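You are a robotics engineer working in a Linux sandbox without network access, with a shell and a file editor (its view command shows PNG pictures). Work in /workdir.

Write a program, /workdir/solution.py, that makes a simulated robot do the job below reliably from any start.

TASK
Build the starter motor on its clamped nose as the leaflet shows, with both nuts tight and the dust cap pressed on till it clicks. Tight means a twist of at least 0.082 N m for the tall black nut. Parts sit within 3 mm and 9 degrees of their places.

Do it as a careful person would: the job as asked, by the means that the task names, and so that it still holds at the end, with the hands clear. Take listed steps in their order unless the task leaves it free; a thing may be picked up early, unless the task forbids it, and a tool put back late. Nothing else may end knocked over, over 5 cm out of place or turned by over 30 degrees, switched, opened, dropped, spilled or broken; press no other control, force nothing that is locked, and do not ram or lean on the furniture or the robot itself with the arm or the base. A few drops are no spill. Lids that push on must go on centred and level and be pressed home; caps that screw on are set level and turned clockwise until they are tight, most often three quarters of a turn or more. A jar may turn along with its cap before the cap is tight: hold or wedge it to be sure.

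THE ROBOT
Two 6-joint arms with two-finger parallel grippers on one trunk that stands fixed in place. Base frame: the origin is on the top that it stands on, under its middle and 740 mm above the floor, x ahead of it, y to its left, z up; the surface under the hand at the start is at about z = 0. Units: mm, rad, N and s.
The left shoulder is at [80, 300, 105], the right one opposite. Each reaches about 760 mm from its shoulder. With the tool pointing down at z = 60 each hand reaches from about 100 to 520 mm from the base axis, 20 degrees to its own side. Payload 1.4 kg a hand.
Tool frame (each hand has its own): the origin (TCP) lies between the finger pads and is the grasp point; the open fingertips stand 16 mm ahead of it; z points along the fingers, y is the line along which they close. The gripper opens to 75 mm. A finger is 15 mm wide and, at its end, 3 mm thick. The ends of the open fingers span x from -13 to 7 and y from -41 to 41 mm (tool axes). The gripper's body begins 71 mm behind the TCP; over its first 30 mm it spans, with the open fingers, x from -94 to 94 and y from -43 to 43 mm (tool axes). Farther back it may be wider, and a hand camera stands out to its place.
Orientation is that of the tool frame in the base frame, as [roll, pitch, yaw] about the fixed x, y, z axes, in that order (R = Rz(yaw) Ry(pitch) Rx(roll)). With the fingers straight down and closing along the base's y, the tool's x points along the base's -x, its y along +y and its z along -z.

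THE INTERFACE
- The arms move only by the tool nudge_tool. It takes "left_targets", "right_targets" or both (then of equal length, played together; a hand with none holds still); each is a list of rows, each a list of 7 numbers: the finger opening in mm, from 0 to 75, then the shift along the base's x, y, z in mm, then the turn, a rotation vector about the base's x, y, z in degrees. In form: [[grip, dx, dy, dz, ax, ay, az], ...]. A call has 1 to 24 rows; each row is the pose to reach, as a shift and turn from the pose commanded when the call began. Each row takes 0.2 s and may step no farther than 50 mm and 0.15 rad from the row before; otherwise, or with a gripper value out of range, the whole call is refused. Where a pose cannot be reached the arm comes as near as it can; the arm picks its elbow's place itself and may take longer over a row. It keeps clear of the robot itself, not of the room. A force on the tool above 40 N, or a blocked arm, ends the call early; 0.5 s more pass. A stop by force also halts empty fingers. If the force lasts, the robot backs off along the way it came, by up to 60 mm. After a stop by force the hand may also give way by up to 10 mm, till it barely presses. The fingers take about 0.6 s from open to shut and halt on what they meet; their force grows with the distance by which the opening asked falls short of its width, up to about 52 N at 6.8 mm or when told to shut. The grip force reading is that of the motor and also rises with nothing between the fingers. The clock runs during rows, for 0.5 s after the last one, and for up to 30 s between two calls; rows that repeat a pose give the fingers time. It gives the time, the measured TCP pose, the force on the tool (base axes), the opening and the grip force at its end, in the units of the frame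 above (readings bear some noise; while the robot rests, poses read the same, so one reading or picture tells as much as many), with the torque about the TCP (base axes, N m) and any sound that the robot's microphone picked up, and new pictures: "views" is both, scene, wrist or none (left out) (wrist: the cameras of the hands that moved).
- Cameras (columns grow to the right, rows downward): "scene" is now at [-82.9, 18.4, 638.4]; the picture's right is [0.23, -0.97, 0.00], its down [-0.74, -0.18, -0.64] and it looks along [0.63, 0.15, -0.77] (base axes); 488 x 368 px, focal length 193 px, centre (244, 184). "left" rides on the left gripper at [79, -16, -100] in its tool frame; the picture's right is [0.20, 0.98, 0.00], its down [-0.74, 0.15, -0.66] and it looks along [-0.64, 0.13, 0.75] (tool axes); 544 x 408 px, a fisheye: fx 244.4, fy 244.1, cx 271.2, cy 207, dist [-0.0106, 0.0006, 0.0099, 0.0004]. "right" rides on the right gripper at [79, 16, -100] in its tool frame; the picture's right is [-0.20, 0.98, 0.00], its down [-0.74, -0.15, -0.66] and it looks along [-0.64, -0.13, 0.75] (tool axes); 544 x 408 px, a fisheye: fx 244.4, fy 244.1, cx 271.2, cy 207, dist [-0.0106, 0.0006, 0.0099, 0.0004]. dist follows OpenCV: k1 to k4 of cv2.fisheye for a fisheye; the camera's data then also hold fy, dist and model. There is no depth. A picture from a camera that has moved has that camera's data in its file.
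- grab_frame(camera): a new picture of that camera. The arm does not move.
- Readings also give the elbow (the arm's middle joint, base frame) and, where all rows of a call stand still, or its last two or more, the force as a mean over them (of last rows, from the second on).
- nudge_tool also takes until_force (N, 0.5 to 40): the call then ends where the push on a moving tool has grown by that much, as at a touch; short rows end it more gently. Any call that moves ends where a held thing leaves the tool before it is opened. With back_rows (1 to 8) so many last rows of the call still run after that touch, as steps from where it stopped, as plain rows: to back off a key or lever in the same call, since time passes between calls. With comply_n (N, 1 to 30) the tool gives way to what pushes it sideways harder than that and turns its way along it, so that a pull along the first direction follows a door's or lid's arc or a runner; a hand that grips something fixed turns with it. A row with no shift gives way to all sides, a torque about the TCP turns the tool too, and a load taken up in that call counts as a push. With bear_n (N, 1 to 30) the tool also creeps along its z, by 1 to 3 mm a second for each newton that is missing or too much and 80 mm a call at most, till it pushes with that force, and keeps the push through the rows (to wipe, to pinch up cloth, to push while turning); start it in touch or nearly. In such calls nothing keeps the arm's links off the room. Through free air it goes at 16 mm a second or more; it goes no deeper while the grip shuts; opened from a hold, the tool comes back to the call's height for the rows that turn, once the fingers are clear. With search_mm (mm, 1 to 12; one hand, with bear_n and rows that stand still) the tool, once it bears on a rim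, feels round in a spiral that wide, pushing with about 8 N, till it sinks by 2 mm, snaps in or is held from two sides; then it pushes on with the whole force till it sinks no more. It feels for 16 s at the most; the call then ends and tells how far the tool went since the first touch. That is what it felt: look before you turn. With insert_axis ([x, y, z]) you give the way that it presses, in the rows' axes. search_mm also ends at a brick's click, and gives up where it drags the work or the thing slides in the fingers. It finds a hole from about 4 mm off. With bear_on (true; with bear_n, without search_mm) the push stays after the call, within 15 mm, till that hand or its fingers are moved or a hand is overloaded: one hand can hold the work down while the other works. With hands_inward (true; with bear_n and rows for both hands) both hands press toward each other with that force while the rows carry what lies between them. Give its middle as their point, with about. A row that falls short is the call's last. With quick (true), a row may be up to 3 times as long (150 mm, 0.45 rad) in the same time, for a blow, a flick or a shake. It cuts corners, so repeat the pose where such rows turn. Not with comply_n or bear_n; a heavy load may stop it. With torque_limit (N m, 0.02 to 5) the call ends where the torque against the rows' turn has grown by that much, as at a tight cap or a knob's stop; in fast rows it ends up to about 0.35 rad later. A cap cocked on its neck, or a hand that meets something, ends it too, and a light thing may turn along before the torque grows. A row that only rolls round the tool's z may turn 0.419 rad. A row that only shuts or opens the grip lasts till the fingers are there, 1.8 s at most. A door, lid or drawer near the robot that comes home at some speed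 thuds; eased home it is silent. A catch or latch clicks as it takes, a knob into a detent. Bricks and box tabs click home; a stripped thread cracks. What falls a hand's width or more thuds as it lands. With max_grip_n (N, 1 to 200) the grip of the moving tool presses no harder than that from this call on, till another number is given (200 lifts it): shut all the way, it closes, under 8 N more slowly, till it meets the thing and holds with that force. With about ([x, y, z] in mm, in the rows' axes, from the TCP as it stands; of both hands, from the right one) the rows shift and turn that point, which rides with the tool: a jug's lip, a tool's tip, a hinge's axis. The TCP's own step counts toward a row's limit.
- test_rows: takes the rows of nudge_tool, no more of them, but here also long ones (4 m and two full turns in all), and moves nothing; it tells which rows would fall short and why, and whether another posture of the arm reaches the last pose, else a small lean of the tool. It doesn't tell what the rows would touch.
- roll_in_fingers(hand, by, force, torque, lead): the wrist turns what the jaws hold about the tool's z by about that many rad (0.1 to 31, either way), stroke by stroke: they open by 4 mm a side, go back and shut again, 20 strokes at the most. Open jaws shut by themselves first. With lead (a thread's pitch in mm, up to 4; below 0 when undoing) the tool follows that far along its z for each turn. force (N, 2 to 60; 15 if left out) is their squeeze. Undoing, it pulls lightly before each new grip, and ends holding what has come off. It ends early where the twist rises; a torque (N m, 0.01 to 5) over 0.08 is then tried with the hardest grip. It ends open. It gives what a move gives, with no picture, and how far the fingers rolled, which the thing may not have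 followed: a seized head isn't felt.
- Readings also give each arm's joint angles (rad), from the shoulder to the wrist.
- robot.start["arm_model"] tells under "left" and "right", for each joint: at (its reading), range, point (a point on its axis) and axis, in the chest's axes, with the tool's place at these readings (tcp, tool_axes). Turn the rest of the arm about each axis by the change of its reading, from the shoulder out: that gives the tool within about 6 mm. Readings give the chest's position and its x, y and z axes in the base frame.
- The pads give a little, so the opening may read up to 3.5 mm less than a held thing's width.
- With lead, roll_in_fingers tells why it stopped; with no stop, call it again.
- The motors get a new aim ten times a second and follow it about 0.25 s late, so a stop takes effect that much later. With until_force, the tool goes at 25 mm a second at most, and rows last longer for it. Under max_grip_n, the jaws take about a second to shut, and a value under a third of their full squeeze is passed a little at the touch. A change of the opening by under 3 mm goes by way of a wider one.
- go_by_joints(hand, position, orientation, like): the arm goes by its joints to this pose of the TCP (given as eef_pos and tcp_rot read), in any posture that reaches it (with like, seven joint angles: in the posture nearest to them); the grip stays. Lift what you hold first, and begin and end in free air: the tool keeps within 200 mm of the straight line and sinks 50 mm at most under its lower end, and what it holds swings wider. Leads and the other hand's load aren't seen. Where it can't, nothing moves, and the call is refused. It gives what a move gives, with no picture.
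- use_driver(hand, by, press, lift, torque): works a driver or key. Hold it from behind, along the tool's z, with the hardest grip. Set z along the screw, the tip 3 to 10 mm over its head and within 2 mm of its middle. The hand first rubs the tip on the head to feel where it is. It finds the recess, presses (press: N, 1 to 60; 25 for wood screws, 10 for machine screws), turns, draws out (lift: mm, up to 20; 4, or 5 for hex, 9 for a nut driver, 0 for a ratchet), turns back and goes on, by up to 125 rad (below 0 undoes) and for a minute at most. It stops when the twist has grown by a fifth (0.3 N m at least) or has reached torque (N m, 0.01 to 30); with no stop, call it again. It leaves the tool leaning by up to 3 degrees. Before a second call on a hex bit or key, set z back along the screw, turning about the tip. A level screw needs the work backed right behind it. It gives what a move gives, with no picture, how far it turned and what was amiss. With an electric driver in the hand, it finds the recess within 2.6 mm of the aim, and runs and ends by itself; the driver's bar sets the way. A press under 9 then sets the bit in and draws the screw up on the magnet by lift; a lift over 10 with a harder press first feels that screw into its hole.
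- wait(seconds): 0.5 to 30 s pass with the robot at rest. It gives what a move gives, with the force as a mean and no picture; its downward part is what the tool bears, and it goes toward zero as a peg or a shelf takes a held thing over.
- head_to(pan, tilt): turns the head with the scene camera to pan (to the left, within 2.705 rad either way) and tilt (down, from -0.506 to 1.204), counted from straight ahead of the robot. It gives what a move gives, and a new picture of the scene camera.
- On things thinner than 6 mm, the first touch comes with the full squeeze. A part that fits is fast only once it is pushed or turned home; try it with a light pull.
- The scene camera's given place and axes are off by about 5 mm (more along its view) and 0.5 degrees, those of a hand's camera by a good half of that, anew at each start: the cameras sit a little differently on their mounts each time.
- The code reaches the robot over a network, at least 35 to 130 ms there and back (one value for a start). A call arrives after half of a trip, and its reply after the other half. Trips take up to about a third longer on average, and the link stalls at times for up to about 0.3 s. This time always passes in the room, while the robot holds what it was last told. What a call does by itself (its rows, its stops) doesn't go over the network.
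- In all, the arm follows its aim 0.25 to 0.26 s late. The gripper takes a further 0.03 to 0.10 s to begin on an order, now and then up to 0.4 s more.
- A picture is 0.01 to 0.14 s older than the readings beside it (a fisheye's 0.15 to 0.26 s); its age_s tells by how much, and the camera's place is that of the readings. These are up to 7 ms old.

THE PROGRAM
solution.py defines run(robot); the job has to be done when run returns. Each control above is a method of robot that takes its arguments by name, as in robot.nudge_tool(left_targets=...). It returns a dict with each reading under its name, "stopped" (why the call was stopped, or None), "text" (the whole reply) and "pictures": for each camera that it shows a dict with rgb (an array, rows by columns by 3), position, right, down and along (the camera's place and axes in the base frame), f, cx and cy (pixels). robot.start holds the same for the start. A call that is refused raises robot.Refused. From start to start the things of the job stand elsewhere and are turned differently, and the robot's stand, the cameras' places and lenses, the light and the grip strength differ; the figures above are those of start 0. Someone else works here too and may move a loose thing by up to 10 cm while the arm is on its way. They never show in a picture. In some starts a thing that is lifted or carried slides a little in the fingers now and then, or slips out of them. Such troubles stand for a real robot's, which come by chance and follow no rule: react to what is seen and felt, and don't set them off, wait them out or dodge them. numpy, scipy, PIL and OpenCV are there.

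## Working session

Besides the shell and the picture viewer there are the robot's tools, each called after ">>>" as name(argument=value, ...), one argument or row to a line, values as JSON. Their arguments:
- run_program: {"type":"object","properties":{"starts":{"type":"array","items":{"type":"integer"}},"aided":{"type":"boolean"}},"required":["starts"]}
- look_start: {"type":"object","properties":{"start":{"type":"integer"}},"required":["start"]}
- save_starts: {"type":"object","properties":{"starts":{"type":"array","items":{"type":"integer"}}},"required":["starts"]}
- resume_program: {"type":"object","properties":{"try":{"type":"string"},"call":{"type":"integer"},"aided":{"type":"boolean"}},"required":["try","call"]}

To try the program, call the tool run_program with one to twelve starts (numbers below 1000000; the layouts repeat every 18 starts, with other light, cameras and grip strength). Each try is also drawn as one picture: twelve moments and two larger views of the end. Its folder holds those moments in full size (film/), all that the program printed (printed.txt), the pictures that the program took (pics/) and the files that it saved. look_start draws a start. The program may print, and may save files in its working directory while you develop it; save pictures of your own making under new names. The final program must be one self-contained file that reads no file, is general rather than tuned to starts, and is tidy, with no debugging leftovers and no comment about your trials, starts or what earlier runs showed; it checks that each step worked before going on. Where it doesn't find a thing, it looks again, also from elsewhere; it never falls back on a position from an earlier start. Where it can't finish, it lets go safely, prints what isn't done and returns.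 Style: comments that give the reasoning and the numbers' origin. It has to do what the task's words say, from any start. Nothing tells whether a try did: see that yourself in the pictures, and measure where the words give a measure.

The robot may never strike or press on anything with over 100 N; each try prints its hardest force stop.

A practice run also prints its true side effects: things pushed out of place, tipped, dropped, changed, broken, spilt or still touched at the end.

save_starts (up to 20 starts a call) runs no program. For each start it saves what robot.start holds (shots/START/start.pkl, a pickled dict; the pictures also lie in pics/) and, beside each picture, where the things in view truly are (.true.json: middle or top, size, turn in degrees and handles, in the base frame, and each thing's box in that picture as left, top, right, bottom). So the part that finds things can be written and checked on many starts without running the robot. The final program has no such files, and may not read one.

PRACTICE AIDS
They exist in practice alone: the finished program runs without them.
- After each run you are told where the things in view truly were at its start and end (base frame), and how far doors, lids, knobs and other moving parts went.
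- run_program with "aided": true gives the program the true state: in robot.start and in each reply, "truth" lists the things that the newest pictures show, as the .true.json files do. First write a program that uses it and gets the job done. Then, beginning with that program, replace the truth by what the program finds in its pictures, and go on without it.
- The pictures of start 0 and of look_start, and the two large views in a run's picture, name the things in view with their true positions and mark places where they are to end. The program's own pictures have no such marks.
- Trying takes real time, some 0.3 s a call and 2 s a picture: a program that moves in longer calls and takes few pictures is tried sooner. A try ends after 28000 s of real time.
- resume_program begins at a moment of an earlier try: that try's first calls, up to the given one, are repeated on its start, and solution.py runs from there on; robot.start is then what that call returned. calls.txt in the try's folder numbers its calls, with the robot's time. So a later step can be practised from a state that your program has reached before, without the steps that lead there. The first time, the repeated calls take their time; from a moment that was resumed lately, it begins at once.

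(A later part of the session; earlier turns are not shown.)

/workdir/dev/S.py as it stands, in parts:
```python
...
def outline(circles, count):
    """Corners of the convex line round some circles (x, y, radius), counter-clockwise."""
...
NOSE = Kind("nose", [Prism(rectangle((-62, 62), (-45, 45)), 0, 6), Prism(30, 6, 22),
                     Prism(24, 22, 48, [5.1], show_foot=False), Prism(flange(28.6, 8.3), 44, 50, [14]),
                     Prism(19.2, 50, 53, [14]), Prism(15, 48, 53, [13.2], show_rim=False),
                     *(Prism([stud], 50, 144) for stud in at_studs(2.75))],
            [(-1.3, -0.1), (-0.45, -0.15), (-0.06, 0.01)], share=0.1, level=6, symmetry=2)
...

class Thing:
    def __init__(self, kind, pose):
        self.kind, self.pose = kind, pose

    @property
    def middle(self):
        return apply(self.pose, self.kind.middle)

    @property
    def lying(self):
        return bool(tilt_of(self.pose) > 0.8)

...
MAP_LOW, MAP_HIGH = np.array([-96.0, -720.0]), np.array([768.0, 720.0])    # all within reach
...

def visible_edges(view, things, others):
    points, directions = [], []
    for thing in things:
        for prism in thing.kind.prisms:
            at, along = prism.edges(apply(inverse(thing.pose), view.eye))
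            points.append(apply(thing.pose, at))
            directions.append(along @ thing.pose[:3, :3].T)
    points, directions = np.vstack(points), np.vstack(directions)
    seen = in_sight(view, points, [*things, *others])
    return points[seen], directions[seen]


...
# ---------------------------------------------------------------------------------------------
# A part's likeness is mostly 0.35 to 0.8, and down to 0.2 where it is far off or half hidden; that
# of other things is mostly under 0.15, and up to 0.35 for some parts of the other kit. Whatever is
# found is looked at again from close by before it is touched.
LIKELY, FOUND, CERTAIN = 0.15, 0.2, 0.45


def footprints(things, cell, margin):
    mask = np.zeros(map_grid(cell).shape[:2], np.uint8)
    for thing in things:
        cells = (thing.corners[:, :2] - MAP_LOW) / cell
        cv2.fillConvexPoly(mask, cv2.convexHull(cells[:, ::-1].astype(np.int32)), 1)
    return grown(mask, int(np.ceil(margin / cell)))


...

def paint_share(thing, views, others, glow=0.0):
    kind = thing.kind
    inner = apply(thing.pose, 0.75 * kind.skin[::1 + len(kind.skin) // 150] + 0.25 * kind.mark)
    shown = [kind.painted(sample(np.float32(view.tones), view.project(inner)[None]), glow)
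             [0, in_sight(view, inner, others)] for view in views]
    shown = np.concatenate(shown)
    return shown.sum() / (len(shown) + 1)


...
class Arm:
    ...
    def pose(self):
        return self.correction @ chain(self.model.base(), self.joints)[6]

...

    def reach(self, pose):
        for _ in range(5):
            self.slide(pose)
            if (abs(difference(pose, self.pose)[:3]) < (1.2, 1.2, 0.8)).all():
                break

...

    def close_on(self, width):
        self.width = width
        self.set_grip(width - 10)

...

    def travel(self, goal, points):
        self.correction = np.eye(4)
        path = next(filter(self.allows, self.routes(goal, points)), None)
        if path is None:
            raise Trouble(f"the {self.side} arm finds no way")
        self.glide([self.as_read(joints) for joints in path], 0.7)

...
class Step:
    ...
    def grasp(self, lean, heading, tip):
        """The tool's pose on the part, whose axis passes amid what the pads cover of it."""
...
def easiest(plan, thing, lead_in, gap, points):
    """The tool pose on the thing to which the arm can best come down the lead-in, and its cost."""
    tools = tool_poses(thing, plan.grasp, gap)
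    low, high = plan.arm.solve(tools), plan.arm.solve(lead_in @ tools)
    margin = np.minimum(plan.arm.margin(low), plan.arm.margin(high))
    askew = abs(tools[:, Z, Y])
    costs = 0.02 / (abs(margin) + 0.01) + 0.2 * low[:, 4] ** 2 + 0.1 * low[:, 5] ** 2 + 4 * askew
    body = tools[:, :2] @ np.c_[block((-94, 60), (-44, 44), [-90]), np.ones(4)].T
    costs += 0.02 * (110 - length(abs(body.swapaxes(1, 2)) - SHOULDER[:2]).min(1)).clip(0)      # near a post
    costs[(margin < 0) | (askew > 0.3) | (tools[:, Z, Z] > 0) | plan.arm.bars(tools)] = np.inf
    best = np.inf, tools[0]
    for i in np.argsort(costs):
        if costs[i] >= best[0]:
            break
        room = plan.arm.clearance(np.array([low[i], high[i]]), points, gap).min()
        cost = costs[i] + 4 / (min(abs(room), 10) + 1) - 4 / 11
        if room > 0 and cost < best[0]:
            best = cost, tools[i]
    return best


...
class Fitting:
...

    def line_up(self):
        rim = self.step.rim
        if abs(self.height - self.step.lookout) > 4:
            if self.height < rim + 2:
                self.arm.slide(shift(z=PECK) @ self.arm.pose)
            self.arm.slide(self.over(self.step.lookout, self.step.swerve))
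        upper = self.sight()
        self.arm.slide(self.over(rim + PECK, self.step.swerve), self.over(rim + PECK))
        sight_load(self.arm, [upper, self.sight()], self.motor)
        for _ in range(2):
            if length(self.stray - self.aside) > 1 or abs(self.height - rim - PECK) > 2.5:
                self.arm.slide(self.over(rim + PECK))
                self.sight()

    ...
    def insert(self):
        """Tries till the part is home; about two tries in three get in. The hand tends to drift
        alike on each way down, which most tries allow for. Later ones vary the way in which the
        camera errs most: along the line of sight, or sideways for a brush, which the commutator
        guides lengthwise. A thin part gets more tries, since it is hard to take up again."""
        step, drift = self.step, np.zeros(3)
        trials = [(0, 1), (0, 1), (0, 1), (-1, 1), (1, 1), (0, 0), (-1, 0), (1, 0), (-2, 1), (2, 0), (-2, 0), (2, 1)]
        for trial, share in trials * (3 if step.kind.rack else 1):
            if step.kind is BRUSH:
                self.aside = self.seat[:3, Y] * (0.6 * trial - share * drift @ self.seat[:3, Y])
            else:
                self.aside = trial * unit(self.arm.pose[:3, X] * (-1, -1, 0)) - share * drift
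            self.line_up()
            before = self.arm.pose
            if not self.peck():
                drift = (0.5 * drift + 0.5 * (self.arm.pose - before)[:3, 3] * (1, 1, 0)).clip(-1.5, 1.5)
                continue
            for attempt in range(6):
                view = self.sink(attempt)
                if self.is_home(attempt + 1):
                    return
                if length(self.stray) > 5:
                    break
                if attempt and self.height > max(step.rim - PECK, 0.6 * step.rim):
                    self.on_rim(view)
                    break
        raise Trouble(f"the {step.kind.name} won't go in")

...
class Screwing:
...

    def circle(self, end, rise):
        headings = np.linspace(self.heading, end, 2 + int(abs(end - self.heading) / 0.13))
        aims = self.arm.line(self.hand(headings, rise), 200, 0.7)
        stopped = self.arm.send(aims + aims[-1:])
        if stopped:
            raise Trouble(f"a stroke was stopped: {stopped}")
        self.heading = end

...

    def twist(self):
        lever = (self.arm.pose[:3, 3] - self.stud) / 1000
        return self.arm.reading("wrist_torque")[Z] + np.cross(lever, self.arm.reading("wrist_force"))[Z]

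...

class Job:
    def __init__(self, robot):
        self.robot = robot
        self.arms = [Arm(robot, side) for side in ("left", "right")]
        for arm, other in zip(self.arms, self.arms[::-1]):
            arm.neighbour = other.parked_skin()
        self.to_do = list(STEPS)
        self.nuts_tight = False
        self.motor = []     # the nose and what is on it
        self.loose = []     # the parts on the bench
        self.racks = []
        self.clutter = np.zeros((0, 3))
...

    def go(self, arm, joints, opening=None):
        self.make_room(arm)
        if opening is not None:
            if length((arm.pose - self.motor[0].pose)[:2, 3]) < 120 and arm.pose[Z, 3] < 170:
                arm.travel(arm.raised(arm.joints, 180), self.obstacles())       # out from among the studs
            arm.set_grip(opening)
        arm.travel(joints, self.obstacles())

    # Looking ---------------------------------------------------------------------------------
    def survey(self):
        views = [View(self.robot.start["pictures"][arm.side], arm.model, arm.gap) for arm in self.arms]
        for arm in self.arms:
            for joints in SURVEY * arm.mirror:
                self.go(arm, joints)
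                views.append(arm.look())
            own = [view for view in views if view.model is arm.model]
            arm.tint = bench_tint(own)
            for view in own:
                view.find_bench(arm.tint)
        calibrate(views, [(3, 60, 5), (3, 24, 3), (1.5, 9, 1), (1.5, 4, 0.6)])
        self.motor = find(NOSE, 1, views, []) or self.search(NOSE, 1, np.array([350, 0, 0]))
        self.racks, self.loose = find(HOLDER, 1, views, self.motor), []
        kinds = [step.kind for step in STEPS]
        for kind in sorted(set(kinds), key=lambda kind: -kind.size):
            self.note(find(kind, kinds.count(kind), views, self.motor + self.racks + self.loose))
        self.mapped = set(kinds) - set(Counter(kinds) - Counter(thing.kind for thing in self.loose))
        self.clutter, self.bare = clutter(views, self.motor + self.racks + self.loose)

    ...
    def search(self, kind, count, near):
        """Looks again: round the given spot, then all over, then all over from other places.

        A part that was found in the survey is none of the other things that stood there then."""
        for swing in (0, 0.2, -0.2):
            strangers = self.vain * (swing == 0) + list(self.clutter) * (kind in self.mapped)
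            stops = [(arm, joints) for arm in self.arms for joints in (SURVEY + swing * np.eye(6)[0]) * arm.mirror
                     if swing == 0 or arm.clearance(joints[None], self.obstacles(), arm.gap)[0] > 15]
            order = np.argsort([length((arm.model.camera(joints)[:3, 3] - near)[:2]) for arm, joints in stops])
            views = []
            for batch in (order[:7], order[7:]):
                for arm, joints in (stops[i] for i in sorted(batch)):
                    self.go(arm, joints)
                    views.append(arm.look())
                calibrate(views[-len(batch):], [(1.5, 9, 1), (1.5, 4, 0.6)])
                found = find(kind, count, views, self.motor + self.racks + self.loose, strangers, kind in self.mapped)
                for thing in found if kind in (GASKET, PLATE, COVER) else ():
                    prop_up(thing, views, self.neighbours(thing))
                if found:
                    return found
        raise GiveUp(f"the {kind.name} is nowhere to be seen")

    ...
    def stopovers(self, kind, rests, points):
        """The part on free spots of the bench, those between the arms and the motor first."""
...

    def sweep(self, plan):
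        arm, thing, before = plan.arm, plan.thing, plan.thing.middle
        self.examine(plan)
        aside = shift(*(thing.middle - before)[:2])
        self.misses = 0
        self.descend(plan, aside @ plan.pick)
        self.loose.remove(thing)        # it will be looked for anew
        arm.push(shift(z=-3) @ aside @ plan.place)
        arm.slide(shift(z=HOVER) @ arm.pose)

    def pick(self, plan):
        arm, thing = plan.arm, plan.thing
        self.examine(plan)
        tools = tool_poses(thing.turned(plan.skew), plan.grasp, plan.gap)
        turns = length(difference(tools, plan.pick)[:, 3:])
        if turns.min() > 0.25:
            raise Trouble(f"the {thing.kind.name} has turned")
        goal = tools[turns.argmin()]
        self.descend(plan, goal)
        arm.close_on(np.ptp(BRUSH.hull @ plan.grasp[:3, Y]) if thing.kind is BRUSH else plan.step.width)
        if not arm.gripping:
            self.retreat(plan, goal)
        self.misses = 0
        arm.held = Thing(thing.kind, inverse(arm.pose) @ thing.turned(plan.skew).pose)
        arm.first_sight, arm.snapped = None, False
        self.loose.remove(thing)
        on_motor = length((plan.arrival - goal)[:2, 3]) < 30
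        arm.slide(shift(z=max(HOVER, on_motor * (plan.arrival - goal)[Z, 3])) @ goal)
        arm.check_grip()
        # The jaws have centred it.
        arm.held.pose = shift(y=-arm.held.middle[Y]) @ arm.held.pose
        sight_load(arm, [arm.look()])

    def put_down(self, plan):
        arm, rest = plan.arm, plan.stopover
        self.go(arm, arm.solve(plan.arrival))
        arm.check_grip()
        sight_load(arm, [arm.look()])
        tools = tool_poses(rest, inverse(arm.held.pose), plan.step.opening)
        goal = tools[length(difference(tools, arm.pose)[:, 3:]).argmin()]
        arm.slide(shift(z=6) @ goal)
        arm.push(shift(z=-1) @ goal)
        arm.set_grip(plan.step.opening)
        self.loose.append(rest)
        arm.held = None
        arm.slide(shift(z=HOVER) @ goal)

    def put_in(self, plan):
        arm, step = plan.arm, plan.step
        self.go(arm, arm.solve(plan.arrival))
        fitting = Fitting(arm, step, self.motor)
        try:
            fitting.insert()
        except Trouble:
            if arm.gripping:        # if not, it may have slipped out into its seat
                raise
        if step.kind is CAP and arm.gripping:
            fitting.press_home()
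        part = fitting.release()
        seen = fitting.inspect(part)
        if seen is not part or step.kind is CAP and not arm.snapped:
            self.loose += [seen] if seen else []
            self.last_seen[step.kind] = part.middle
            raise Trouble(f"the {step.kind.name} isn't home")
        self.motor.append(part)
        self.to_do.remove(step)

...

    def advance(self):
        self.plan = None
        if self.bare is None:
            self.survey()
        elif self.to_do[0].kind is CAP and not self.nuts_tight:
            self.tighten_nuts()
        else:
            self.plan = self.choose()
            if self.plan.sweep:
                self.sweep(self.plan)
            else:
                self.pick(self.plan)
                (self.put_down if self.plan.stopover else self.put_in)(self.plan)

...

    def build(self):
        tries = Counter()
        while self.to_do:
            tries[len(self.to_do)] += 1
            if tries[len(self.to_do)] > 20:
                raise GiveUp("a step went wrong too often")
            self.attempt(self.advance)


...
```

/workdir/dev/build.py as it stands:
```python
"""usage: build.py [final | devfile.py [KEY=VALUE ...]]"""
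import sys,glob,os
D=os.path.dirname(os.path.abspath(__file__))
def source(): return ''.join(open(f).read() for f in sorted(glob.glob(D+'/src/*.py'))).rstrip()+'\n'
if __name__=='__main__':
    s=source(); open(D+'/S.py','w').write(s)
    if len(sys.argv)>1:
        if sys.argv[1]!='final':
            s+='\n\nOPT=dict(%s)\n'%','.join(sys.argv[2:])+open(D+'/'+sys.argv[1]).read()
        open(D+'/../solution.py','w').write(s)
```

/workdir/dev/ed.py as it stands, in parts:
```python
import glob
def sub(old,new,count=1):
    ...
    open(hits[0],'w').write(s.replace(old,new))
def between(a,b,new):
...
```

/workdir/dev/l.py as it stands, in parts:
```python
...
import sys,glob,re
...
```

>>> run_program(
  starts=[174,196,192,197,180,181,194,187],
)

```text
start 174: the program ran to its end; ended at 233 s after 191 calls; force stops 0; side effects: none; picture: runs/050_start174/film.png
truly, at the start (base frame, mm): large black bearing middle [190.0, 186.0, 5.0], turned 159.0 degrees; green starter gasket middle [279.0, 355.0, 12.0], turned -98.0 degrees; starter armature middle [261.0, 215.0, 54.0], turned 158.0 degrees; black magnet can middle [435.0, 392.0, 25.0], turned 75.0 degrees; brown brush plate middle [167.0, 280.0, 5.0], turned 102.0 degrees; carbon brush middle [398.0, -153.0, 8.0], turned 174.0 degrees; carbon brush middle [497.0, 13.0, 8.0], turned -23.0 degrees; carbon brush middle [436.0, -26.0, 8.0], turned -136.0 degrees; carbon brush middle [460.0, -110.0, 8.0], turned 143.0 degrees; red thrust washer middle [376.0, 17.0, 15.0], turned -118.0 degrees; alloy end cover middle [470.0, 136.0, 14.0], turned -34.0 degrees; small blue bearing middle [309.0, -214.0, 5.0], turned 54.0 degrees; steel stud washer middle [355.0, -22.0, 15.0], turned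 -118.0 degrees; steel stud washer middle [335.0, -61.0, 15.0], turned -118.0 degrees; tall black nut middle [249.0, 145.0, 6.0], turned 133.0 degrees; tall black nut middle [481.0, -48.0, 6.0], turned -32.0 degrees
truly, at the end (base frame, mm): large black bearing middle [348.0, 130.0, 53.0], turned 170.0 degrees; green starter gasket middle [348.0, 129.0, 51.0], turned 90.0 degrees; starter armature middle [261.0, 215.0, 54.0], turned 158.0 degrees; black magnet can middle [435.0, 392.0, 25.0], turned 75.0 degrees; brown brush plate middle [167.0, 280.0, 5.0], turned 102.0 degrees; carbon brush middle [398.0, -153.0, 8.0], turned 174.0 degrees; carbon brush middle [497.0, 13.0, 8.0], turned -23.0 degrees; carbon brush middle [436.0, -26.0, 8.0], turned -136.0 degrees; carbon brush middle [460.0, -110.0, 8.0], turned 143.0 degrees; alloy end cover middle [470.0, 136.0, 14.0], turned -34.0 degrees; small blue bearing middle [309.0, -214.0, 5.0], turned 54.0 degrees; steel stud washer middle [335.0, -61.0, 15.0], turned -118.0 degrees; tall black nut middle [249.0, 145.0, 6.0], turned 133.0 degrees; tall black nut middle [481.0, -48.0, 6.0], turned -32.0 degrees; orange dust cap middle [175.0, -89.0, 7.0], turned -12.0 degrees; armature holder middle [378.0, 285.0, 16.0], turned -90.0 degrees

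start 196: the program ran to its end; ended at 214 s after 176 calls; force stops 0; side effects: none; picture: runs/050_start196/film.png
truly, at the start (base frame, mm): large black bearing middle [330.0, -96.0, 5.0], turned -161.0 degrees; green starter gasket middle [262.0, 256.0, 12.0], turned -98.0 degrees; starter armature middle [484.0, 198.0, 54.0], turned 131.0 degrees; black magnet can middle [268.0, 136.0, 25.0], turned -82.0 degrees; brown brush plate middle [372.0, 303.0, 5.0], turned -25.0 degrees; carbon brush middle [483.0, -17.0, 8.0], turned 9.0 degrees; carbon brush middle [359.0, -187.0, 8.0], turned -175.0 degrees; alloy end cover middle [496.0, -257.0, 14.0], turned -144.0 degrees; small blue bearing middle [432.0, -47.0, 5.0], turned 110.0 degrees; tall black nut middle [377.0, 120.0, 6.0], turned -15.0 degrees; orange dust cap middle [318.0, -151.0, 7.0], turned -77.0 degrees; armature holder middle [378.0, 185.0, 16.0], turned -90.0 degrees; copper lighting coil middle [323.0, -395.0, 15.0], turned 177.0 degrees; five-pole core middle [435.0, -426.0, 6.0], turned -76.0 degrees; copper lighting coil middle [263.0, -360.0, 15.0], turned 174.0 degrees; gasket rest middle [262.0, 256.0, 6.0], turned -98.0 degrees
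truly, at the end (base frame, mm): large black bearing middle [348.0, 30.0, 53.0], turned -103.0 degrees; green starter gasket middle [348.0, 31.0, 51.0], turned -90.0 degrees; starter armature middle [484.0, 198.0, 54.0], turned 131.0 degrees; black magnet can middle [268.0, 136.0, 25.0], turned -82.0 degrees; brown brush plate middle [372.0, 303.0, 5.0], turned -25.0 degrees; carbon brush middle [266.0, 36.0, 8.0], turned 156.0 degrees; carbon brush middle [483.0, -17.0, 8.0], turned 9.0 degrees; carbon brush middle [270.0, 2.0, 8.0], turned -8.0 degrees; carbon brush middle [359.0, -187.0, 8.0], turned -175.0 degrees; red thrust washer middle [195.0, -72.0, 15.0], turned -76.0 degrees; alloy end cover middle [496.0, -257.0, 14.0], turned -144.0 degrees; small blue bearing middle [432.0, -47.0, 5.0], turned 110.0 degrees; steel stud washer middle [206.0, -115.0, 15.0], turned -76.0 degrees; steel stud washer middle [216.0, -157.0, 15.0], turned -76.0 degrees; tall black nut middle [377.0, 120.0, 6.0], turned -15.0 degrees; tall black nut middle [222.0, 48.0, 6.0], turned 154.0 degrees

start 192: the program ran to its end; ended at 234 s after 192 calls; force stops 0; side effects: none; picture: runs/050_start192/film.png
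truly, at the start (base frame, mm): large black bearing middle [190.0, 186.0, 5.0], turned 159.0 degrees; green starter gasket middle [279.0, 355.0, 12.0], turned -98.0 degrees; starter armature middle [261.0, 215.0, 54.0], turned 158.0 degrees; black magnet can middle [435.0, 392.0, 25.0], turned 75.0 degrees; brown brush plate middle [167.0, 280.0, 5.0], turned 102.0 degrees; carbon brush middle [398.0, -153.0, 8.0], turned 174.0 degrees; carbon brush middle [497.0, 13.0, 8.0], turned -23.0 degrees; carbon brush middle [436.0, -26.0, 8.0], turned -136.0 degrees; carbon brush middle [460.0, -110.0, 8.0], turned 143.0 degrees; red thrust washer middle [376.0, 17.0, 15.0], turned -118.0 degrees; alloy end cover middle [470.0, 136.0, 14.0], turned -34.0 degrees; small blue bearing middle [309.0, -214.0, 5.0], turned 54.0 degrees; steel stud washer middle [355.0, -22.0, 15.0], turned -118.0 degrees; steel stud washer middle [335.0, -61.0, 15.0], turned -118.0 degrees; tall black nut middle [249.0, 145.0, 6.0], turned 133.0 degrees; tall black nut middle [481.0, -48.0, 6.0], turned -32.0 degrees
truly, at the end (base frame, mm): large black bearing middle [348.0, 130.0, 53.0], turned 173.0 degrees; green starter gasket middle [348.0, 130.0, 51.0], turned -89.0 degrees; starter armature middle [261.0, 215.0, 54.0], turned 158.0 degrees; black magnet can middle [435.0, 392.0, 25.0], turned 75.0 degrees; brown brush plate middle [167.0, 280.0, 5.0], turned 102.0 degrees; carbon brush middle [398.0, -153.0, 8.0], turned 174.0 degrees; carbon brush middle [497.0, 13.0, 8.0], turned -23.0 degrees; carbon brush middle [436.0, -26.0, 8.0], turned -136.0 degrees; carbon brush middle [460.0, -110.0, 8.0], turned 143.0 degrees; red thrust washer middle [376.0, 17.0, 15.0], turned -118.0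 degrees; alloy end cover middle [470.0, 136.0, 14.0], turned -34.0 degrees; small blue bearing middle [309.0, -214.0, 5.0], turned 54.0 degrees; steel stud washer middle [355.0, -22.0, 15.0], turned -118.0 degrees; steel stud washer middle [335.0, -61.0, 15.0], turned -118.0 degrees; tall black nut middle [249.0, 145.0, 6.0], turned 133.0 degrees; tall black nut middle [481.0, -48.0, 6.0], turned -32.0 degrees

start 197: the program ran to its end; ended at 274 s after 221 calls; force stops 0; side effects: none; picture: runs/050_start197/film.png
truly, at the start (base frame, mm): large black bearing middle [140.0, -30.0, 5.0], turned 125.0 degrees; green starter gasket middle [286.0, 299.0, 12.0], turned -84.0 degrees; starter armature middle [336.0, -28.0, 60.0], turned -48.0 degrees; black magnet can middle [130.0, 207.0, 25.0], turned 25.0 degrees; brown brush plate middle [427.0, 153.0, 5.0], turned 87.0 degrees; carbon brush middle [384.0, -29.0, 8.0], turned 69.0 degrees; carbon brush middle [451.0, -68.0, 8.0], turned -105.0 degrees; carbon brush middle [305.0, 120.0, 8.0], turned -154.0 degrees; carbon brush middle [432.0, 46.0, 8.0], turned -129.0 degrees; red thrust washer middle [353.0, -163.0, 15.0], turned -77.0 degrees; alloy end cover middle [196.0, 98.0, 14.0], turned -167.0 degrees; small blue bearing middle [195.0, -240.0, 5.0], turned 53.0 degrees; steel stud washer middle [362.0, -205.0, 15.0], turned -77.0 degrees; steel stud washer middle [372.0, -248.0, 15.0], turned -77.0 degrees; tall black nut middle [251.0, -102.0, 6.0], turned 57.0 degrees; orange dust cap middle [279.0, -242.0, 7.0], turned -68.0 degrees
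truly, at the end (base frame, mm): large black bearing middle [298.0, 30.0, 53.0], turned -84.0 degrees; green starter gasket middle [298.0, 29.0, 51.0], turned -90.0 degrees; starter armature middle [336.0, -28.0, 60.0], turned -48.0 degrees; black magnet can middle [130.0, 207.0, 25.0], turned 25.0 degrees; brown brush plate middle [427.0, 153.0, 5.0], turned 87.0 degrees; carbon brush middle [384.0, -29.0, 8.0], turned 69.0 degrees; carbon brush middle [451.0, -68.0, 8.0], turned -105.0 degrees; carbon brush middle [305.0, 120.0, 8.0], turned -154.0 degrees; carbon brush middle [432.0, 46.0, 8.0], turned -129.0 degrees; red thrust washer middle [353.0, -163.0, 15.0], turned -77.0 degrees; alloy end cover middle [196.0, 98.0, 14.0], turned -167.0 degrees; small blue bearing middle [195.0, -240.0, 5.0], turned 53.0 degrees; steel stud washer middle [362.0, -205.0, 15.0], turned -77.0 degrees; steel stud washer middle [372.0, -248.0, 15.0], turned -77.0 degrees; tall black nut middle [144.0, -79.0, 6.0], turned -140.0 degrees; orange dust cap middle [279.0, -242.0, 7.0], turned -68.0 degrees
97 ing again: stopped in row 7 (right hand): the held thing left the tool

start 180: the program ran to its end; ended at 226 s after 174 calls; force stops 0; side effects: none; picture: runs/050_start180/film.png
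truly, at the start (base frame, mm): large black bearing middle [139.0, 47.0, 5.0], turned 107.0 degrees; green starter gasket middle [299.0, 285.0, 12.0], turned -53.0 degrees; starter armature middle [449.0, 260.0, 54.0], turned -116.0 degrees; black magnet can middle [179.0, 196.0, 25.0], turned -141.0 degrees; brown brush plate middle [285.0, 155.0, 5.0], turned -111.0 degrees; carbon brush middle [530.0, -155.0, 8.0], turned -92.0 degrees; carbon brush middle [506.0, -309.0, 8.0], turned -94.0 degrees; alloy end cover middle [383.0, -115.0, 14.0], turned 37.0 degrees; small blue bearing middle [459.0, -254.0, 5.0], turned 140.0 degrees; steel stud washer middle [258.0, -92.0, 15.0], turned -62.0 degrees; steel stud washer middle [278.0, -131.0, 15.0], turned -62.0 degrees; tall black nut middle [404.0, 111.0, 6.0], turned -113.0 degrees; tall black nut middle [594.0, -311.0, 6.0], turned -128.0 degrees; orange dust cap middle [303.0, -259.0, 7.0], turned -56.0 degrees; gasket rest middle [299.0, 285.0, 6.0], turned -53.0 degrees; armature holder middle [378.0, 185.0, 16.0], turned -90.0 degrees
truly, at the end (base frame, mm): large black bearing middle [348.0, 30.0, 53.0], turned 94.0 degrees; green starter gasket middle [348.0, 30.0, 51.0], turned -91.0 degrees; starter armature middle [449.0, 260.0, 54.0], turned -116.0 degrees; black magnet can middle [179.0, 196.0, 25.0], turned -141.0 degrees; brown brush plate middle [285.0, 155.0, 5.0], turned -111.0 degrees; carbon brush middle [530.0, -155.0, 8.0], turned -92.0 degrees; carbon brush middle [506.0, -309.0, 8.0], turned -94.0 degrees; carbon brush middle [201.0, 100.0, 8.0], turned -52.0 degrees; carbon brush middle [512.0, -218.0, 8.0], turned 7.0 degrees; red thrust washer middle [237.0, -53.0, 15.0],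 turned -62.0 degrees; alloy end cover middle [383.0, -115.0, 14.0], turned 37.0 degrees; small blue bearing middle [459.0, -254.0, 5.0], turned 140.0 degrees; steel stud washer middle [258.0, -92.0, 15.0], turned -62.0 degrees; steel stud washer middle [278.0, -131.0, 15.0], turned -62.0 degrees; tall black nut middle [404.0, 111.0, 6.0], turned -113.0 degrees; tall black nut middle [594.0, -311.0, 6.0], turned -128.0 degrees

start 181: the program ran to its end; ended at 329 s after 298 calls; force stops 0; side effects: none; picture: runs/050_start181/film.png
truly, at the start (base frame, mm): large black bearing middle [125.0, -66.0, 5.0], turned -37.0 degrees; green starter gasket middle [171.0, 252.0, 12.0], turned -88.0 degrees; starter armature middle [347.0, 213.0, 54.0], turned 93.0 degrees; black magnet can middle [416.0, 293.0, 25.0], turned -90.0 degrees; brown brush plate middle [159.0, 124.0, 5.0], turned 100.0 degrees; carbon brush middle [364.0, 123.0, 8.0], turned 154.0 degrees; carbon brush middle [366.0, -242.0, 8.0], turned -29.0 degrees; red thrust washer middle [274.0, -111.0, 15.0], turned -104.0 degrees; alloy end cover middle [372.0, -124.0, 14.0], turned -67.0 degrees; small blue bearing middle [366.0, -284.0, 5.0], turned 37.0 degrees; steel stud washer middle [263.0, -153.0, 15.0], turned -104.0 degrees; steel stud washer middle [253.0, -196.0, 15.0], turned -104.0 degrees; tall black nut middle [337.0, 33.0, 6.0], turned 157.0 degrees; tall black nut middle [528.0, -243.0, 6.0], turned 148.0 degrees; orange dust cap middle [94.0, -141.0, 7.0], turned 137.0 degrees; five-pole core middle [335.0, -426.0, 6.0], turned -76.0 degrees
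truly, at the end (base frame, mm): large black bearing middle [248.0, 30.0, 53.0], turned -15.0 degrees; green starter gasket middle [248.0, 30.0, 51.0], turned -90.0 degrees; starter armature middle [347.0, 213.0, 54.0], turned 93.0 degrees; black magnet can middle [416.0, 293.0, 25.0], turned -90.0 degrees; brown brush plate middle [159.0, 124.0, 5.0], turned 100.0 degrees; carbon brush middle [364.0, 123.0, 8.0], turned 154.0 degrees; carbon brush middle [13.0, -154.0, 8.0], turned -126.0 degrees; carbon brush middle [136.0, -21.0, 8.0], turned -38.0 degrees; alloy end cover middle [372.0, -124.0, 14.0], turned -67.0 degrees; small blue bearing middle [366.0, -284.0, 5.0], turned 37.0 degrees; tall black nut middle [337.0, 33.0, 6.0], turned 157.0 degrees; orange dust cap middle [94.0, -141.0, 7.0], turned 137.0 degrees; armature holder middle [278.0, 185.0, 16.0], turned -90.0 degrees; pegged washer holder middle [263.0, -153.0, 9.0], turned -104.0 degrees; gasket rest middle [171.0, 252.0, 6.0], turned -88.0 degrees; starter leaflet middle [532.0, 36.0, 133.0], turned -90.0 degrees
129 fingers missed the green starter gasket

start 194: the program ran to its end; ended at 366 s after 344 calls; force stops 0; side effects: none; picture: runs/050_start194/film.png
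truly, at the start (base frame, mm): large black bearing middle [425.0, 105.0, 5.0], turned 134.0 degrees; green starter gasket middle [181.0, 295.0, 12.0], turned -97.0 degrees; starter armature middle [384.0, 13.0, 54.0], turned 1.0 degrees; black magnet can middle [414.0, 260.0, 25.0], turned -164.0 degrees; brown brush plate middle [506.0, 347.0, 5.0], turned 91.0 degrees; carbon brush middle [359.0, 166.0, 8.0], turned 20.0 degrees; carbon brush middle [345.0, -48.0, 8.0], turned -117.0 degrees; carbon brush middle [415.0, -185.0, 8.0], turned -178.0 degrees; red thrust washer middle [300.0, -76.0, 15.0], turned -97.0 degrees; alloy end cover middle [422.0, -114.0, 14.0], turned -174.0 degrees; small blue bearing middle [184.0, -5.0, 5.0], turned -7.0 degrees; steel stud washer middle [294.0, -119.0, 15.0], turned -97.0 degrees; steel stud washer middle [289.0, -163.0, 15.0], turned -97.0 degrees; tall black nut middle [380.0, -179.0, 6.0], turned -172.0 degrees; orange dust cap middle [496.0, -256.0, 7.0], turned -164.0 degrees; five-pole core middle [385.0, -376.0, 6.0], turned -76.0 degrees
truly, at the end (base frame, mm): large black bearing middle [298.0, 80.0, 53.0], turned 105.0 degrees; green starter gasket middle [298.0, 80.0, 51.0], turned -90.0 degrees; starter armature middle [384.0, 13.0, 54.0], turned 1.0 degrees; black magnet can middle [414.0, 260.0, 25.0], turned -164.0 degrees; brown brush plate middle [506.0, 347.0, 5.0], turned 91.0 degrees; carbon brush middle [359.0, 166.0, 8.0], turned 20.0 degrees; carbon brush middle [197.0, -229.0, 8.0], turned -133.0 degrees; carbon brush middle [345.0, -48.0, 8.0], turned -117.0 degrees; alloy end cover middle [422.0, -114.0, 14.0], turned -174.0 degrees; small blue bearing middle [184.0, -5.0, 5.0],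 turned -7.0 degrees; tall black nut middle [188.0, -43.0, 6.0], turned -99.0 degrees; orange dust cap middle [496.0, -256.0, 7.0], turned -164.0 degrees; armature holder middle [328.0, 235.0, 16.0], turned -90.0 degrees; pegged washer holder middle [294.0, -119.0, 9.0], turned -97.0 degrees; gasket rest middle [181.0, 295.0, 6.0], turned -97.0 degrees; starter leaflet middle [582.0, 80.0, 133.0], turned -90.0 degrees
159 left arm finds no way
175 right arm fell short
268 green starter gasket isn't where it was

start 187: the program ran to its end; ended at 214 s after 177 calls; force stops 0; side effects: none; picture: runs/050_start187/film.png
truly, at the start (base frame, mm): large black bearing middle [240.0, 158.0, 5.0], turned -173.0 degrees; green starter gasket middle [248.0, 273.0, 12.0], turned -89.0 degrees; starter armature middle [480.0, 83.0, 54.0], turned 150.0 degrees; black magnet can middle [444.0, 292.0, 25.0], turned -163.0 degrees; brown brush plate middle [478.0, 191.0, 5.0], turned -79.0 degrees; carbon brush middle [420.0, -195.0, 8.0], turned 133.0 degrees; carbon brush middle [596.0, -242.0, 8.0], turned 106.0 degrees; carbon brush middle [410.0, 13.0, 8.0], turned 166.0 degrees; carbon brush middle [264.0, 102.0, 8.0], turned 81.0 degrees; red thrust washer middle [258.0, -144.0, 15.0], turned -85.0 degrees; alloy end cover middle [424.0, -121.0, 14.0], turned -88.0 degrees; steel stud washer middle [262.0, -188.0, 15.0], turned -85.0 degrees; steel stud washer middle [266.0, -231.0, 15.0], turned -85.0 degrees; tall black nut middle [478.0, -78.0, 6.0], turned -31.0 degrees; tall black nut middle [447.0, 4.0, 6.0], turned 148.0 degrees; orange dust cap middle [495.0, -26.0, 7.0], turned 169.0 degrees
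truly, at the end (base frame, mm): large black bearing middle [348.0, 30.0, 53.0], turned 142.0 degrees; green starter gasket middle [347.0, 30.0, 51.0], turned -90.0 degrees; starter armature middle [480.0, 83.0, 54.0], turned 150.0 degrees; black magnet can middle [444.0, 292.0, 25.0], turned -163.0 degrees; brown brush plate middle [478.0, 191.0, 5.0], turned -79.0 degrees; carbon brush middle [420.0, -195.0, 8.0], turned 133.0 degrees; carbon brush middle [596.0, -242.0, 8.0], turned 106.0 degrees; carbon brush middle [410.0, 13.0, 8.0], turned 166.0 degrees; carbon brush middle [264.0, 102.0, 8.0], turned 81.0 degrees; red thrust washer middle [258.0, -144.0, 15.0], turned -85.0 degrees; alloy end cover middle [424.0, -121.0, 14.0], turned -88.0 degrees; small blue bearing middle [622.0, -194.0, 5.0], turned -13.0 degrees; steel stud washer middle [266.0, -231.0, 15.0], turned -85.0 degrees; tall black nut middle [478.0, -78.0, 6.0], turned -31.0 degrees; tall black nut middle [447.0, 4.0, 6.0], turned 148.0 degrees; orange dust cap middle [495.0, -26.0, 7.0], turned 169.0 degrees
```

```bash
cd /workdir/dev; for s in 174 196 192 197 180 181 194 187; do echo == $s; grep -E "DROP|prop|plan 1|PRINT|FELL|find|leant" ../runs/050_start$s/log.txt | grep -v "test drop" | cut -c1-210; done
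```

```text
== 174
[113 139]    plan 1 left cost 0.9 lean 25  
[127 160]    DROP [299.2 361.9  96.0]
[151 186]    find green starter gasket 7 [291 364  12]
[151 186]    prop [290.6 363.5  12.0] 0
[153 186]    plan 1 left cost 1.3 lean 25  
== 196
[115 143]    plan 1 left cost 0.8 lean 25  
[126 156]    DROP [259.8 252.6  39.8]
[150 186]    find green starter gasket 7 [259 252  12]
[150 186]    prop [259.1 252.1  12.0] 0
[152 186]    plan 1 left cost 0.8 lean 25  
== 192
[116 144]    plan 1 left cost 0.9 lean 25  
[129 163]    DROP [275.6 358.5  42.5]
[153 196]    find green starter gasket 7 [276 359  12]
[153 196]    prop [276.1 358.5  12.0] 0
[155 196]    plan 1 left cost 1.1 lean 25  
== 197
[97 127] PRINT Trying again: stopped in row 7 (right hand): the held thing left the tool
[122 153]    find large black bearing 7 [72 26  5]
[155 197]    plan 1 left cost 0.7 lean 25  
[166 210]    DROP [311.3 296.5 108.7]
[190 239]    find green starter gasket 7 [311 296  12]
[190 239]    prop [310.8 295.8  12.0] 0
[192 239]    plan 1 left cost 1.2 lean 25  
== 180
[113 149]    plan 1 left cost 0.6 lean 25  
[126 168]    DROP [321.7 280.7 109.9]
[150 197]    find green starter gasket 7 [322 281  12]
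[150 197]    prop [321.6 280.6  12.0] 0
[152 197]    plan 1 left cost 0.7 lean 25  
== 181
[121 151]    plan 1 right cost 1.5 lean 40  
[127 164]    FELL 236, -0.361] right_elbow: [108.0, -108.9, 301.2] right hand out of reach, approached as far as the arm can: row 2 (row 2: the arm would meet the other arm; short by 10.0 mm and 0.0 rad) right 
[129 167] PRINT Trying again: the fingers missed the green starter gasket
[182 176]    plan 1 right cost 2.2 lean 47 RELAY [201.0 -93.0   1.0] 
[196 208]    DROP [172.5 248.0  40.2]
[223 247]    find green starter gasket 7 [171 247  12]
[223 247]    prop [171.1 246.8  12.0] 0
[242 254]    plan 1 right cost 2.7 lean 47 RELAY [201.0 -93.0   1.0] 
[261 290]    plan 1 right cost 0.1 lean 18  
== 194
[146 187]    plan 1 left cost 0.9 lean 25  
[159 188] PRINT Trying again: the left arm finds no way
[171 188]    plan 1 right cost 1.7 lean 40  
[175 202]    FELL 307, -0.154] right_elbow: [109.0, -101.0, 294.1] right hand out of reach, approached as far as the arm can: row 5 (row 5: the arm would meet the other arm; short by 7.0 mm and 0.0 rad) right j
[175 202] PRINT Trying again: the right arm fell short
[227 210]    plan 1 left cost 2.4 lean 12 RELAY [159.0  69.0   1.0] 
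[238 235]    DROP [210.0 238.2  48.1]
[262 265]    find green starter gasket 7 [207 250  12]
[262 265]    prop [206.7 250.4   7.8] 13
[264 265]    plan 1 left cost 1.9 lean 10  SWEEP [215.8 242.0  23.8] [276.5 207.0  16.8]
[268 273] PRINT Trying again: the green starter gasket isn't where it was
[290 301]    find green starter gasket 7 [266 235   1]
[290 301]    prop [266.4 235.4   1.0] 0
[294 309]    plan 1 right cost 1.2 lean 32  
== 187
[115 141]    plan 1 left cost 0.7 lean 25  
[128 156]    DROP [235.9 278.0  42.4]
[152 185]    find green starter gasket 7 [237 277  12]
[152 185]    prop [236.7 277.4  12.0] 0
[154 185]    plan 1 left cost 0.7 lean 25  
```

```bash
cd /workdir/dev; for d in ../runs/0[34]*; do s=${d##*start}; k=$((s%18)); if [ $k = 14 -o $k = 1 ]; then if [[ $(basename $d) > 035 ]]; then echo == $d $k; grep -E "plan 1 |PRINT|FELL" $d/log.txt | grep -v "test drop" | cut -c1-130 | head -8; fi; fi; done; python l.py 050_start194 135 270 -a | cut -c1-150 | grep -v "^[0-9]* l [0-9]* d.*g46" | head -70
```

```text
== ../runs/035_start19 1
[120 133]    plan 1 right cost 1.4 lean 40  
[125 148] PRINT Trying again: the right arm fell short
[127 148]    plan 1 right cost 1.7 lean 40  
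[964 1280] PRINT The motor is built.
== ../runs/038_start122 14
[191 203] PRINT Trying again: the large black bearing won't go in
[236 260]    plan 1 left cost 0.9 lean 25  
[241 266]    FELL , 2.028, 1.784] left_elbow: [-37.9, 330.1, 338.8] left hand out of reach, approached as far as the arm can: row 
[241 266] PRINT Trying again: the left arm fell short
[253 270]    plan 1 right cost 1.4 lean 40  
[266 272] PRINT Trying again: the right arm finds no way
[316 272]    plan 1 right cost 2.4 lean 47 RELAY [159.0  69.0   1.0] 
[338 314]    plan 1 right cost 0.4 lean 25  
== ../runs/039_start127 1
[119 133]    plan 1 right cost 1.5 lean 40  
[126 145]    FELL 239, -0.365] right_elbow: [108.8, -107.2, 299.0] right hand out of reach, approached as far as the arm can: row 
[126 145] PRINT Trying again: the right arm fell short
[128 145]    plan 1 right cost 1.7 lean 40  
[1069 1403] PRINT The motor is built.
== ../runs/039_start140 14
[119 134]    plan 1 left cost 0.9 lean 25  
[131 149]    FELL , 2.037, 1.777] left_elbow: [-36.9, 328.0, 340.0] left hand out of reach, approached as far as the arm can: row 
[131 149] PRINT Trying again: the left arm fell short
[190 153]    plan 1 left cost 2.7 lean 24 RELAY [207.0 105.0   1.0] 
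[213 188]    plan 1 right cost 0.4 lean 25  
[225 205] PRINT Trying again: the fingers missed the green starter gasket
[227 205]    plan 1 right cost 0.5 lean 25  
[233 210] PRINT Trying again: the green starter gasket isn't where it was
== ../runs/047_start181 1
[152 193]    plan 1 left cost 1.2 lean 25  
[167 198] PRINT Trying again: the left arm finds no way
[175 206]    plan 1 right cost 1.5 lean 40  
[181 219]    FELL 237, -0.368] right_elbow: [107.8, -108.9, 300.9] right hand out of reach, approached as far as the arm can: row 
[183 221] PRINT Trying again: the fingers missed the green starter gasket
[243 231]    plan 1 right cost 2.2 lean 47 RELAY [201.0 -93.0   1.0] 
[284 298]    plan 1 left cost 0.7 lean 18  
[591 710] PRINT Stopped, because the starter armature is nowhere to be seen. Not done: starter armature, black magnet can, brown b
135 peck m.4/53 [-.3 -.2 3.1]
136 r 3 d [-.1 -.0 -1.9] 0 g23.9 Fz3
137 peck m.1/51 [-.5 .0 .7]
138 r 3 d [-.1 -.4 1.7] 0 g23.9 Fz-2
139 sink m.3/52 [-.2 -.1 .4]
140 r 2 d [.0 .0 .0] 0 g30 Fz-0
141 r 4 d [.3 -.1 15.4] 0 g30 Fz2
142 g m.4/53
142 SEAT ok s46
[142 180] STEP 1 green starter gasket cpu 57
144 r 24 d [-68.6 -413.6 202.6] 109 g30 Fz2
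146 plan 1 left cost .9 lean 25
147 l 2 d [.0 .0 .0] 0 g68 Fz2
159 PRINT Trying again: the left arm finds no way
[159 188] STEP 1 green starter gasket cpu 58
160 BARRED left [197.2 282.9 24]
161 BARRED left [197.5 284.2 24.1]
162 BARRED left [197.7 290.7 24.1]
163 BARRED left [197.4 293.1 23.7]
164 BARRED left [197.5 292.1 24]
165 BARRED left [196.1 283.2 24]
166 BARRED left [196.5 291.9 24]
167 BARRED left [195.7 282.4 23.7]
168 BARRED left [197.1 281.9 23.7]
169 BARRED left [196.2 292.8 23.7]
171 plan 1 right cost 1.7 lean 40
172 r 2 d [.0 .0 .0] 0 g68 Fz2
175 FELL 307, -.154] right_elbow: [109, -101, 294.1] right hand out of reach, approached as far as the arm can: row 5 (row 5: the arm would meet the o
175 PRINT Trying again: the right arm fell short
[175 202] STEP 1 green starter gasket cpu 60
178 r 32 d [58.6 -609.2 187.3] 113 g68 Fz2
179 BARRED left [198.5 290.7 24.1]
180 BARRED left [198.8 292.1 24]
181 BARRED left [198.3 284.2 24.1]
182 BARRED left [197 290.6 24.1]
183 BARRED left [197.8 289 23.8]
184 BARRED left [196.1 293.2 23.1]
185 BARRED left [195.5 282 23.1]
186 BARRED left [196.7 284.5 24.1]
187 SHORT row 8: the arm would meet the other arm; short by 5 mm and .0 rad; another posture of the arm rea
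187 BARRED right [199.9 281.7 23.1]
188 SHORT row 8: the arm would meet the other arm; short by 7 mm and .0 rad; no clear posture reaches the l
188 BARRED right [198.6 281.5 23.1]
189 BARRED left [198.2 285.9 23.8]
190 BARRED left [197.5 288.9 23.8]
191 BARRED left [199.3 290.5 24.1]
192 BARRED left [198.5 286 23.8]
193 BARRED left [197.8 285.9 23.8]
194 BARRED left [197.9 286.8 23]
195 SHORT row 8: the arm would meet the other arm; short by 6 mm and .0 rad; another posture of the arm rea
195 BARRED right [198.6 281 22.3]
196 SHORT row 7: the arm would meet the other arm; short by 5 mm and .0 rad; no clear posture reaches the l
196 BARRED right [197 281.1 22.3]
198 BARRED left [197.4 286.1 23.8]
199 BARRED left [197.9 288.2 23]
200 BARRED left [195.2 283.8 24]
201 SHORT row 13: the arm would meet the other arm; short by 3 mm and .0 rad; another posture of the arm re
201 BARRED right [200.1 281.3 22.3]
202 BARRED left [197.8 289.5 23.9]
203 BARRED left [197.2 285.7 23.9]
205 BARRED left [194.6 283 23.7]
206 BARRED left [197.7 286.8 23]
207 BARRED left [196 284.9 24.1]
209 BARRED left [196.2 283.4 24.1]
210 BARRED left [197.6 291.9 24.1]
211 SHORT row 7: the arm would meet the other arm; short by 19 mm and .017 rad; no clear posture reaches th
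211 BARRED right [195.3 281.6 22.3]
213 BARRED left [194.3 282.7 23.1]
214 BARRED left [197.1 286.2 23.8]
216 BARRED left [198.2 286.8 23]
```

```bash
cd /workdir/dev; grep -l Traceback ../runs/0[345]*/log.txt | tail; python -m pyflakes S.py 2>&1 | head; awk 'length>120{print FILENAME": "FNR": "length}' src/*.py; python - <<'EOF'
import ast,re,collections
s=open('S.py').read(); t=ast.parse(s)
names=collections.Counter(re.findall(r'\w+',s))
for n in ast.walk(t):
    if isinstance(n,(ast.FunctionDef,ast.ClassDef)):
        if names[n.name]<2: print('unused def',n.name)
    if isinstance(n,ast.FunctionDef):
        used={x.id for x in ast.walk(n) if isinstance(x,ast.Name) and isinstance(x.ctx,ast.Load)}
        for a in n.args.args:
            if a.arg not in used: print('unused arg',n.name,a.arg)
        for x in ast.walk(n):
            if isinstance(x,ast.Name) and isinstance(x.ctx,ast.Store) and x.id not in used and x.id!='_': print('unused var',n.name,x.id)
loads={x.attr for x in ast.walk(t) if isinstance(x,ast.Attribute) and isinstance(x.ctx,ast.Load)}|{x.id for x in ast.walk(t) if isinstance(x,ast.Name) and isinstance(x.ctx,ast.Load)}
print({x.attr for x in ast.walk(t) if isinstance(x,ast.Attribute) and isinstance(x.ctx,ast.Store)}-loads)
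print({x.id for x in ast.walk(t) if isinstance(x,ast.Name) and isinstance(x.ctx,ast.Store)}-loads)
print({n.name for n in ast.walk(t) if isinstance(n,ast.FunctionDef)}-loads)
print([n.name for n in ast.walk(t) if isinstance(n,(ast.FunctionDef,ast.ClassDef)) and not ast.get_docstring(n) and n.end_lineno-n.lineno>6 and n.name!='__init__'])
EOF
```

```text
../runs/032_start19/log.txt
../runs/032_start26/log.txt
../runs/032_start27/log.txt
../runs/032_start38/log.txt
python3.13: No module named pyflakes
set()
{'_'}
set()
['Thing', 'visible_edges', 'Job', 'run', 'line_up', 'survey', 'sweep', 'pick', 'put_down', 'put_in', 'advance']
```

```bash
cd /workdir/dev; export OMP_NUM_THREADS=1; cat > e1.py <<'EOF'
from ed import *
sub('''class Thing:
    def __init__''','''class Thing:
    """A part or a rack in its pose."""

    def __init__''')
sub('''def visible_edges(view, things, others):
''','''def visible_edges(view, things, others):
    """The points of the things' outlines that show in the view, and the lines' directions."""
''')
sub('''class Job:
    def __init__''','''class Job:
    """What is known of the bench, and the order of the work."""

    def __init__''')
sub('''    def line_up(self):
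''','''    def line_up(self):
        """Brings the part just over the rim, by two views that also show how it is held."""
''')
sub('''    def survey(self):
''','''    def survey(self):
        """Calibrates the arms and finds the parts, the large ones first since they hide the small."""
''')
sub('''    def sweep(self, plan):
''','''    def sweep(self, plan):
        """Pushes a part that can't be gripped where it lies out into the open."""
''')
sub('''    def pick(self, plan):
''','''    def pick(self, plan):
        """Takes the part up; the jaws' opening and a picture tell whether and how it is held."""
''')
sub('''    def put_down(self, plan):
''','''    def put_down(self, plan):
        """Sets the held part on the bench."""
''')
sub('''    def put_in(self, plan):
''','''    def put_in(self, plan):
        """Seats the held part. The step is done only once a picture shows it there, let go."""
''')
sub('''    def advance(self):
''','''    def advance(self):
        """Does the next piece of work."""
''')
sub('''        """Tries till the part is home; about two tries in three get in. The hand tends to drift
        alike on each way down, which most tries allow for. Later ones vary the way in which the
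        camera errs most: along the line of sight, or sideways for a brush, which the commutator
        guides lengthwise. A thin part gets more tries, since it is hard to take up again."""''',
'''        """Tries till the part is home, for its play is hardly more than the camera's error.

        The hand tends to drift alike on each way down, which most tries allow for. Later ones aim
        aside in the way that the camera errs most: along the line of sight, or sideways for a
        brush, which the commutator guides lengthwise. A thin part gets more tries, since it is
        hard to take up again."""''')
sub('''# A part's likeness is mostly 0.35 to 0.8, and down to 0.2 where it is far off or half hidden; that
# of other things is mostly under 0.15, and up to 0.35 for some parts of the other kit. Whatever is
# found is looked at again from close by before it is touched.
''','''# A likeness is about the share of a part's outline that lies on clear edges: a half where it shows
# well, a fifth where it is far off or half hidden. By chance it is mostly under 0.15, but a similar
# thing may get more, so whatever is found is looked at again from close by before it is touched.
''')
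sub('''self.search(NOSE, 1, np.array([350, 0, 0]))''','''self.search(NOSE, 1, np.r_[MAP_LOW + MAP_HIGH, 0] / 2)''')
sub('''        """Looks again: round the given spot, then all over, then all over from other places.
''','''        """Looks again: round the given spot, then all over, then all over from other places.
''')
sub('''def paint_share(thing, views, others, glow=0.0):
''','''def paint_share(thing, views, others, glow=0.0):
    """How much of the thing shows its telling colour, at points a little inside its outline."""
''')
sub('''def footprints(things, cell, margin):
''','''def footprints(things, cell, margin):
    """The map's cells that the things cover."""
''')
sub('''    def reach(self, pose):
''','''    def reach(self, pose):
        """Slides again and again till the hand is as near as the joints' friction lets it get."""
''')
sub('''    def close_on(self, width):
''','''    def close_on(self, width):
        """Asks for 10 mm less: the pads give by 3.5 mm, and the full squeeze takes 6.8 mm."""
''')
sub('''    def travel(self, goal, points):
''','''    def travel(self, goal, points):
        """Goes to a posture, clear of the points."""
''')
sub('''    def go(self, arm, joints, opening=None):
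''','''    def go(self, arm, joints, opening=None):
        """Takes an arm to a posture; its fingers are set beforehand, where they have room."""
''')
sub('''    def twist(self):
''','''    def twist(self):
        """The torque that is read, taken about the stud."""
''')
sub('''    def circle(self, end, rise):
''','''    def circle(self, end, rise):
        """Swings the hand about the stud, so high over its grasp."""
''')
sub('''    """The tool pose on the thing to which the arm can best come down the lead-in, and its cost."""''',
'''    """The tool pose on the thing to which the arm can best come down the lead-in, and its cost.

    The cost grows near a joint's limit, with a bent or rolled wrist, with one finger lower than
    the other, and with under 10 mm of room. A cost of 1 stands for about a millimetre more error."""''')
sub(''' A cost of 1 stands for about a millimetre more error.''','')
sub('''    def build(self):
''','''    def build(self):
        """Works till all is done. A step gets enough tries for several drops and stopovers."""
''')
EOF
python e1.py; python build.py wrap.py views=1
```

```text
(no output)
```

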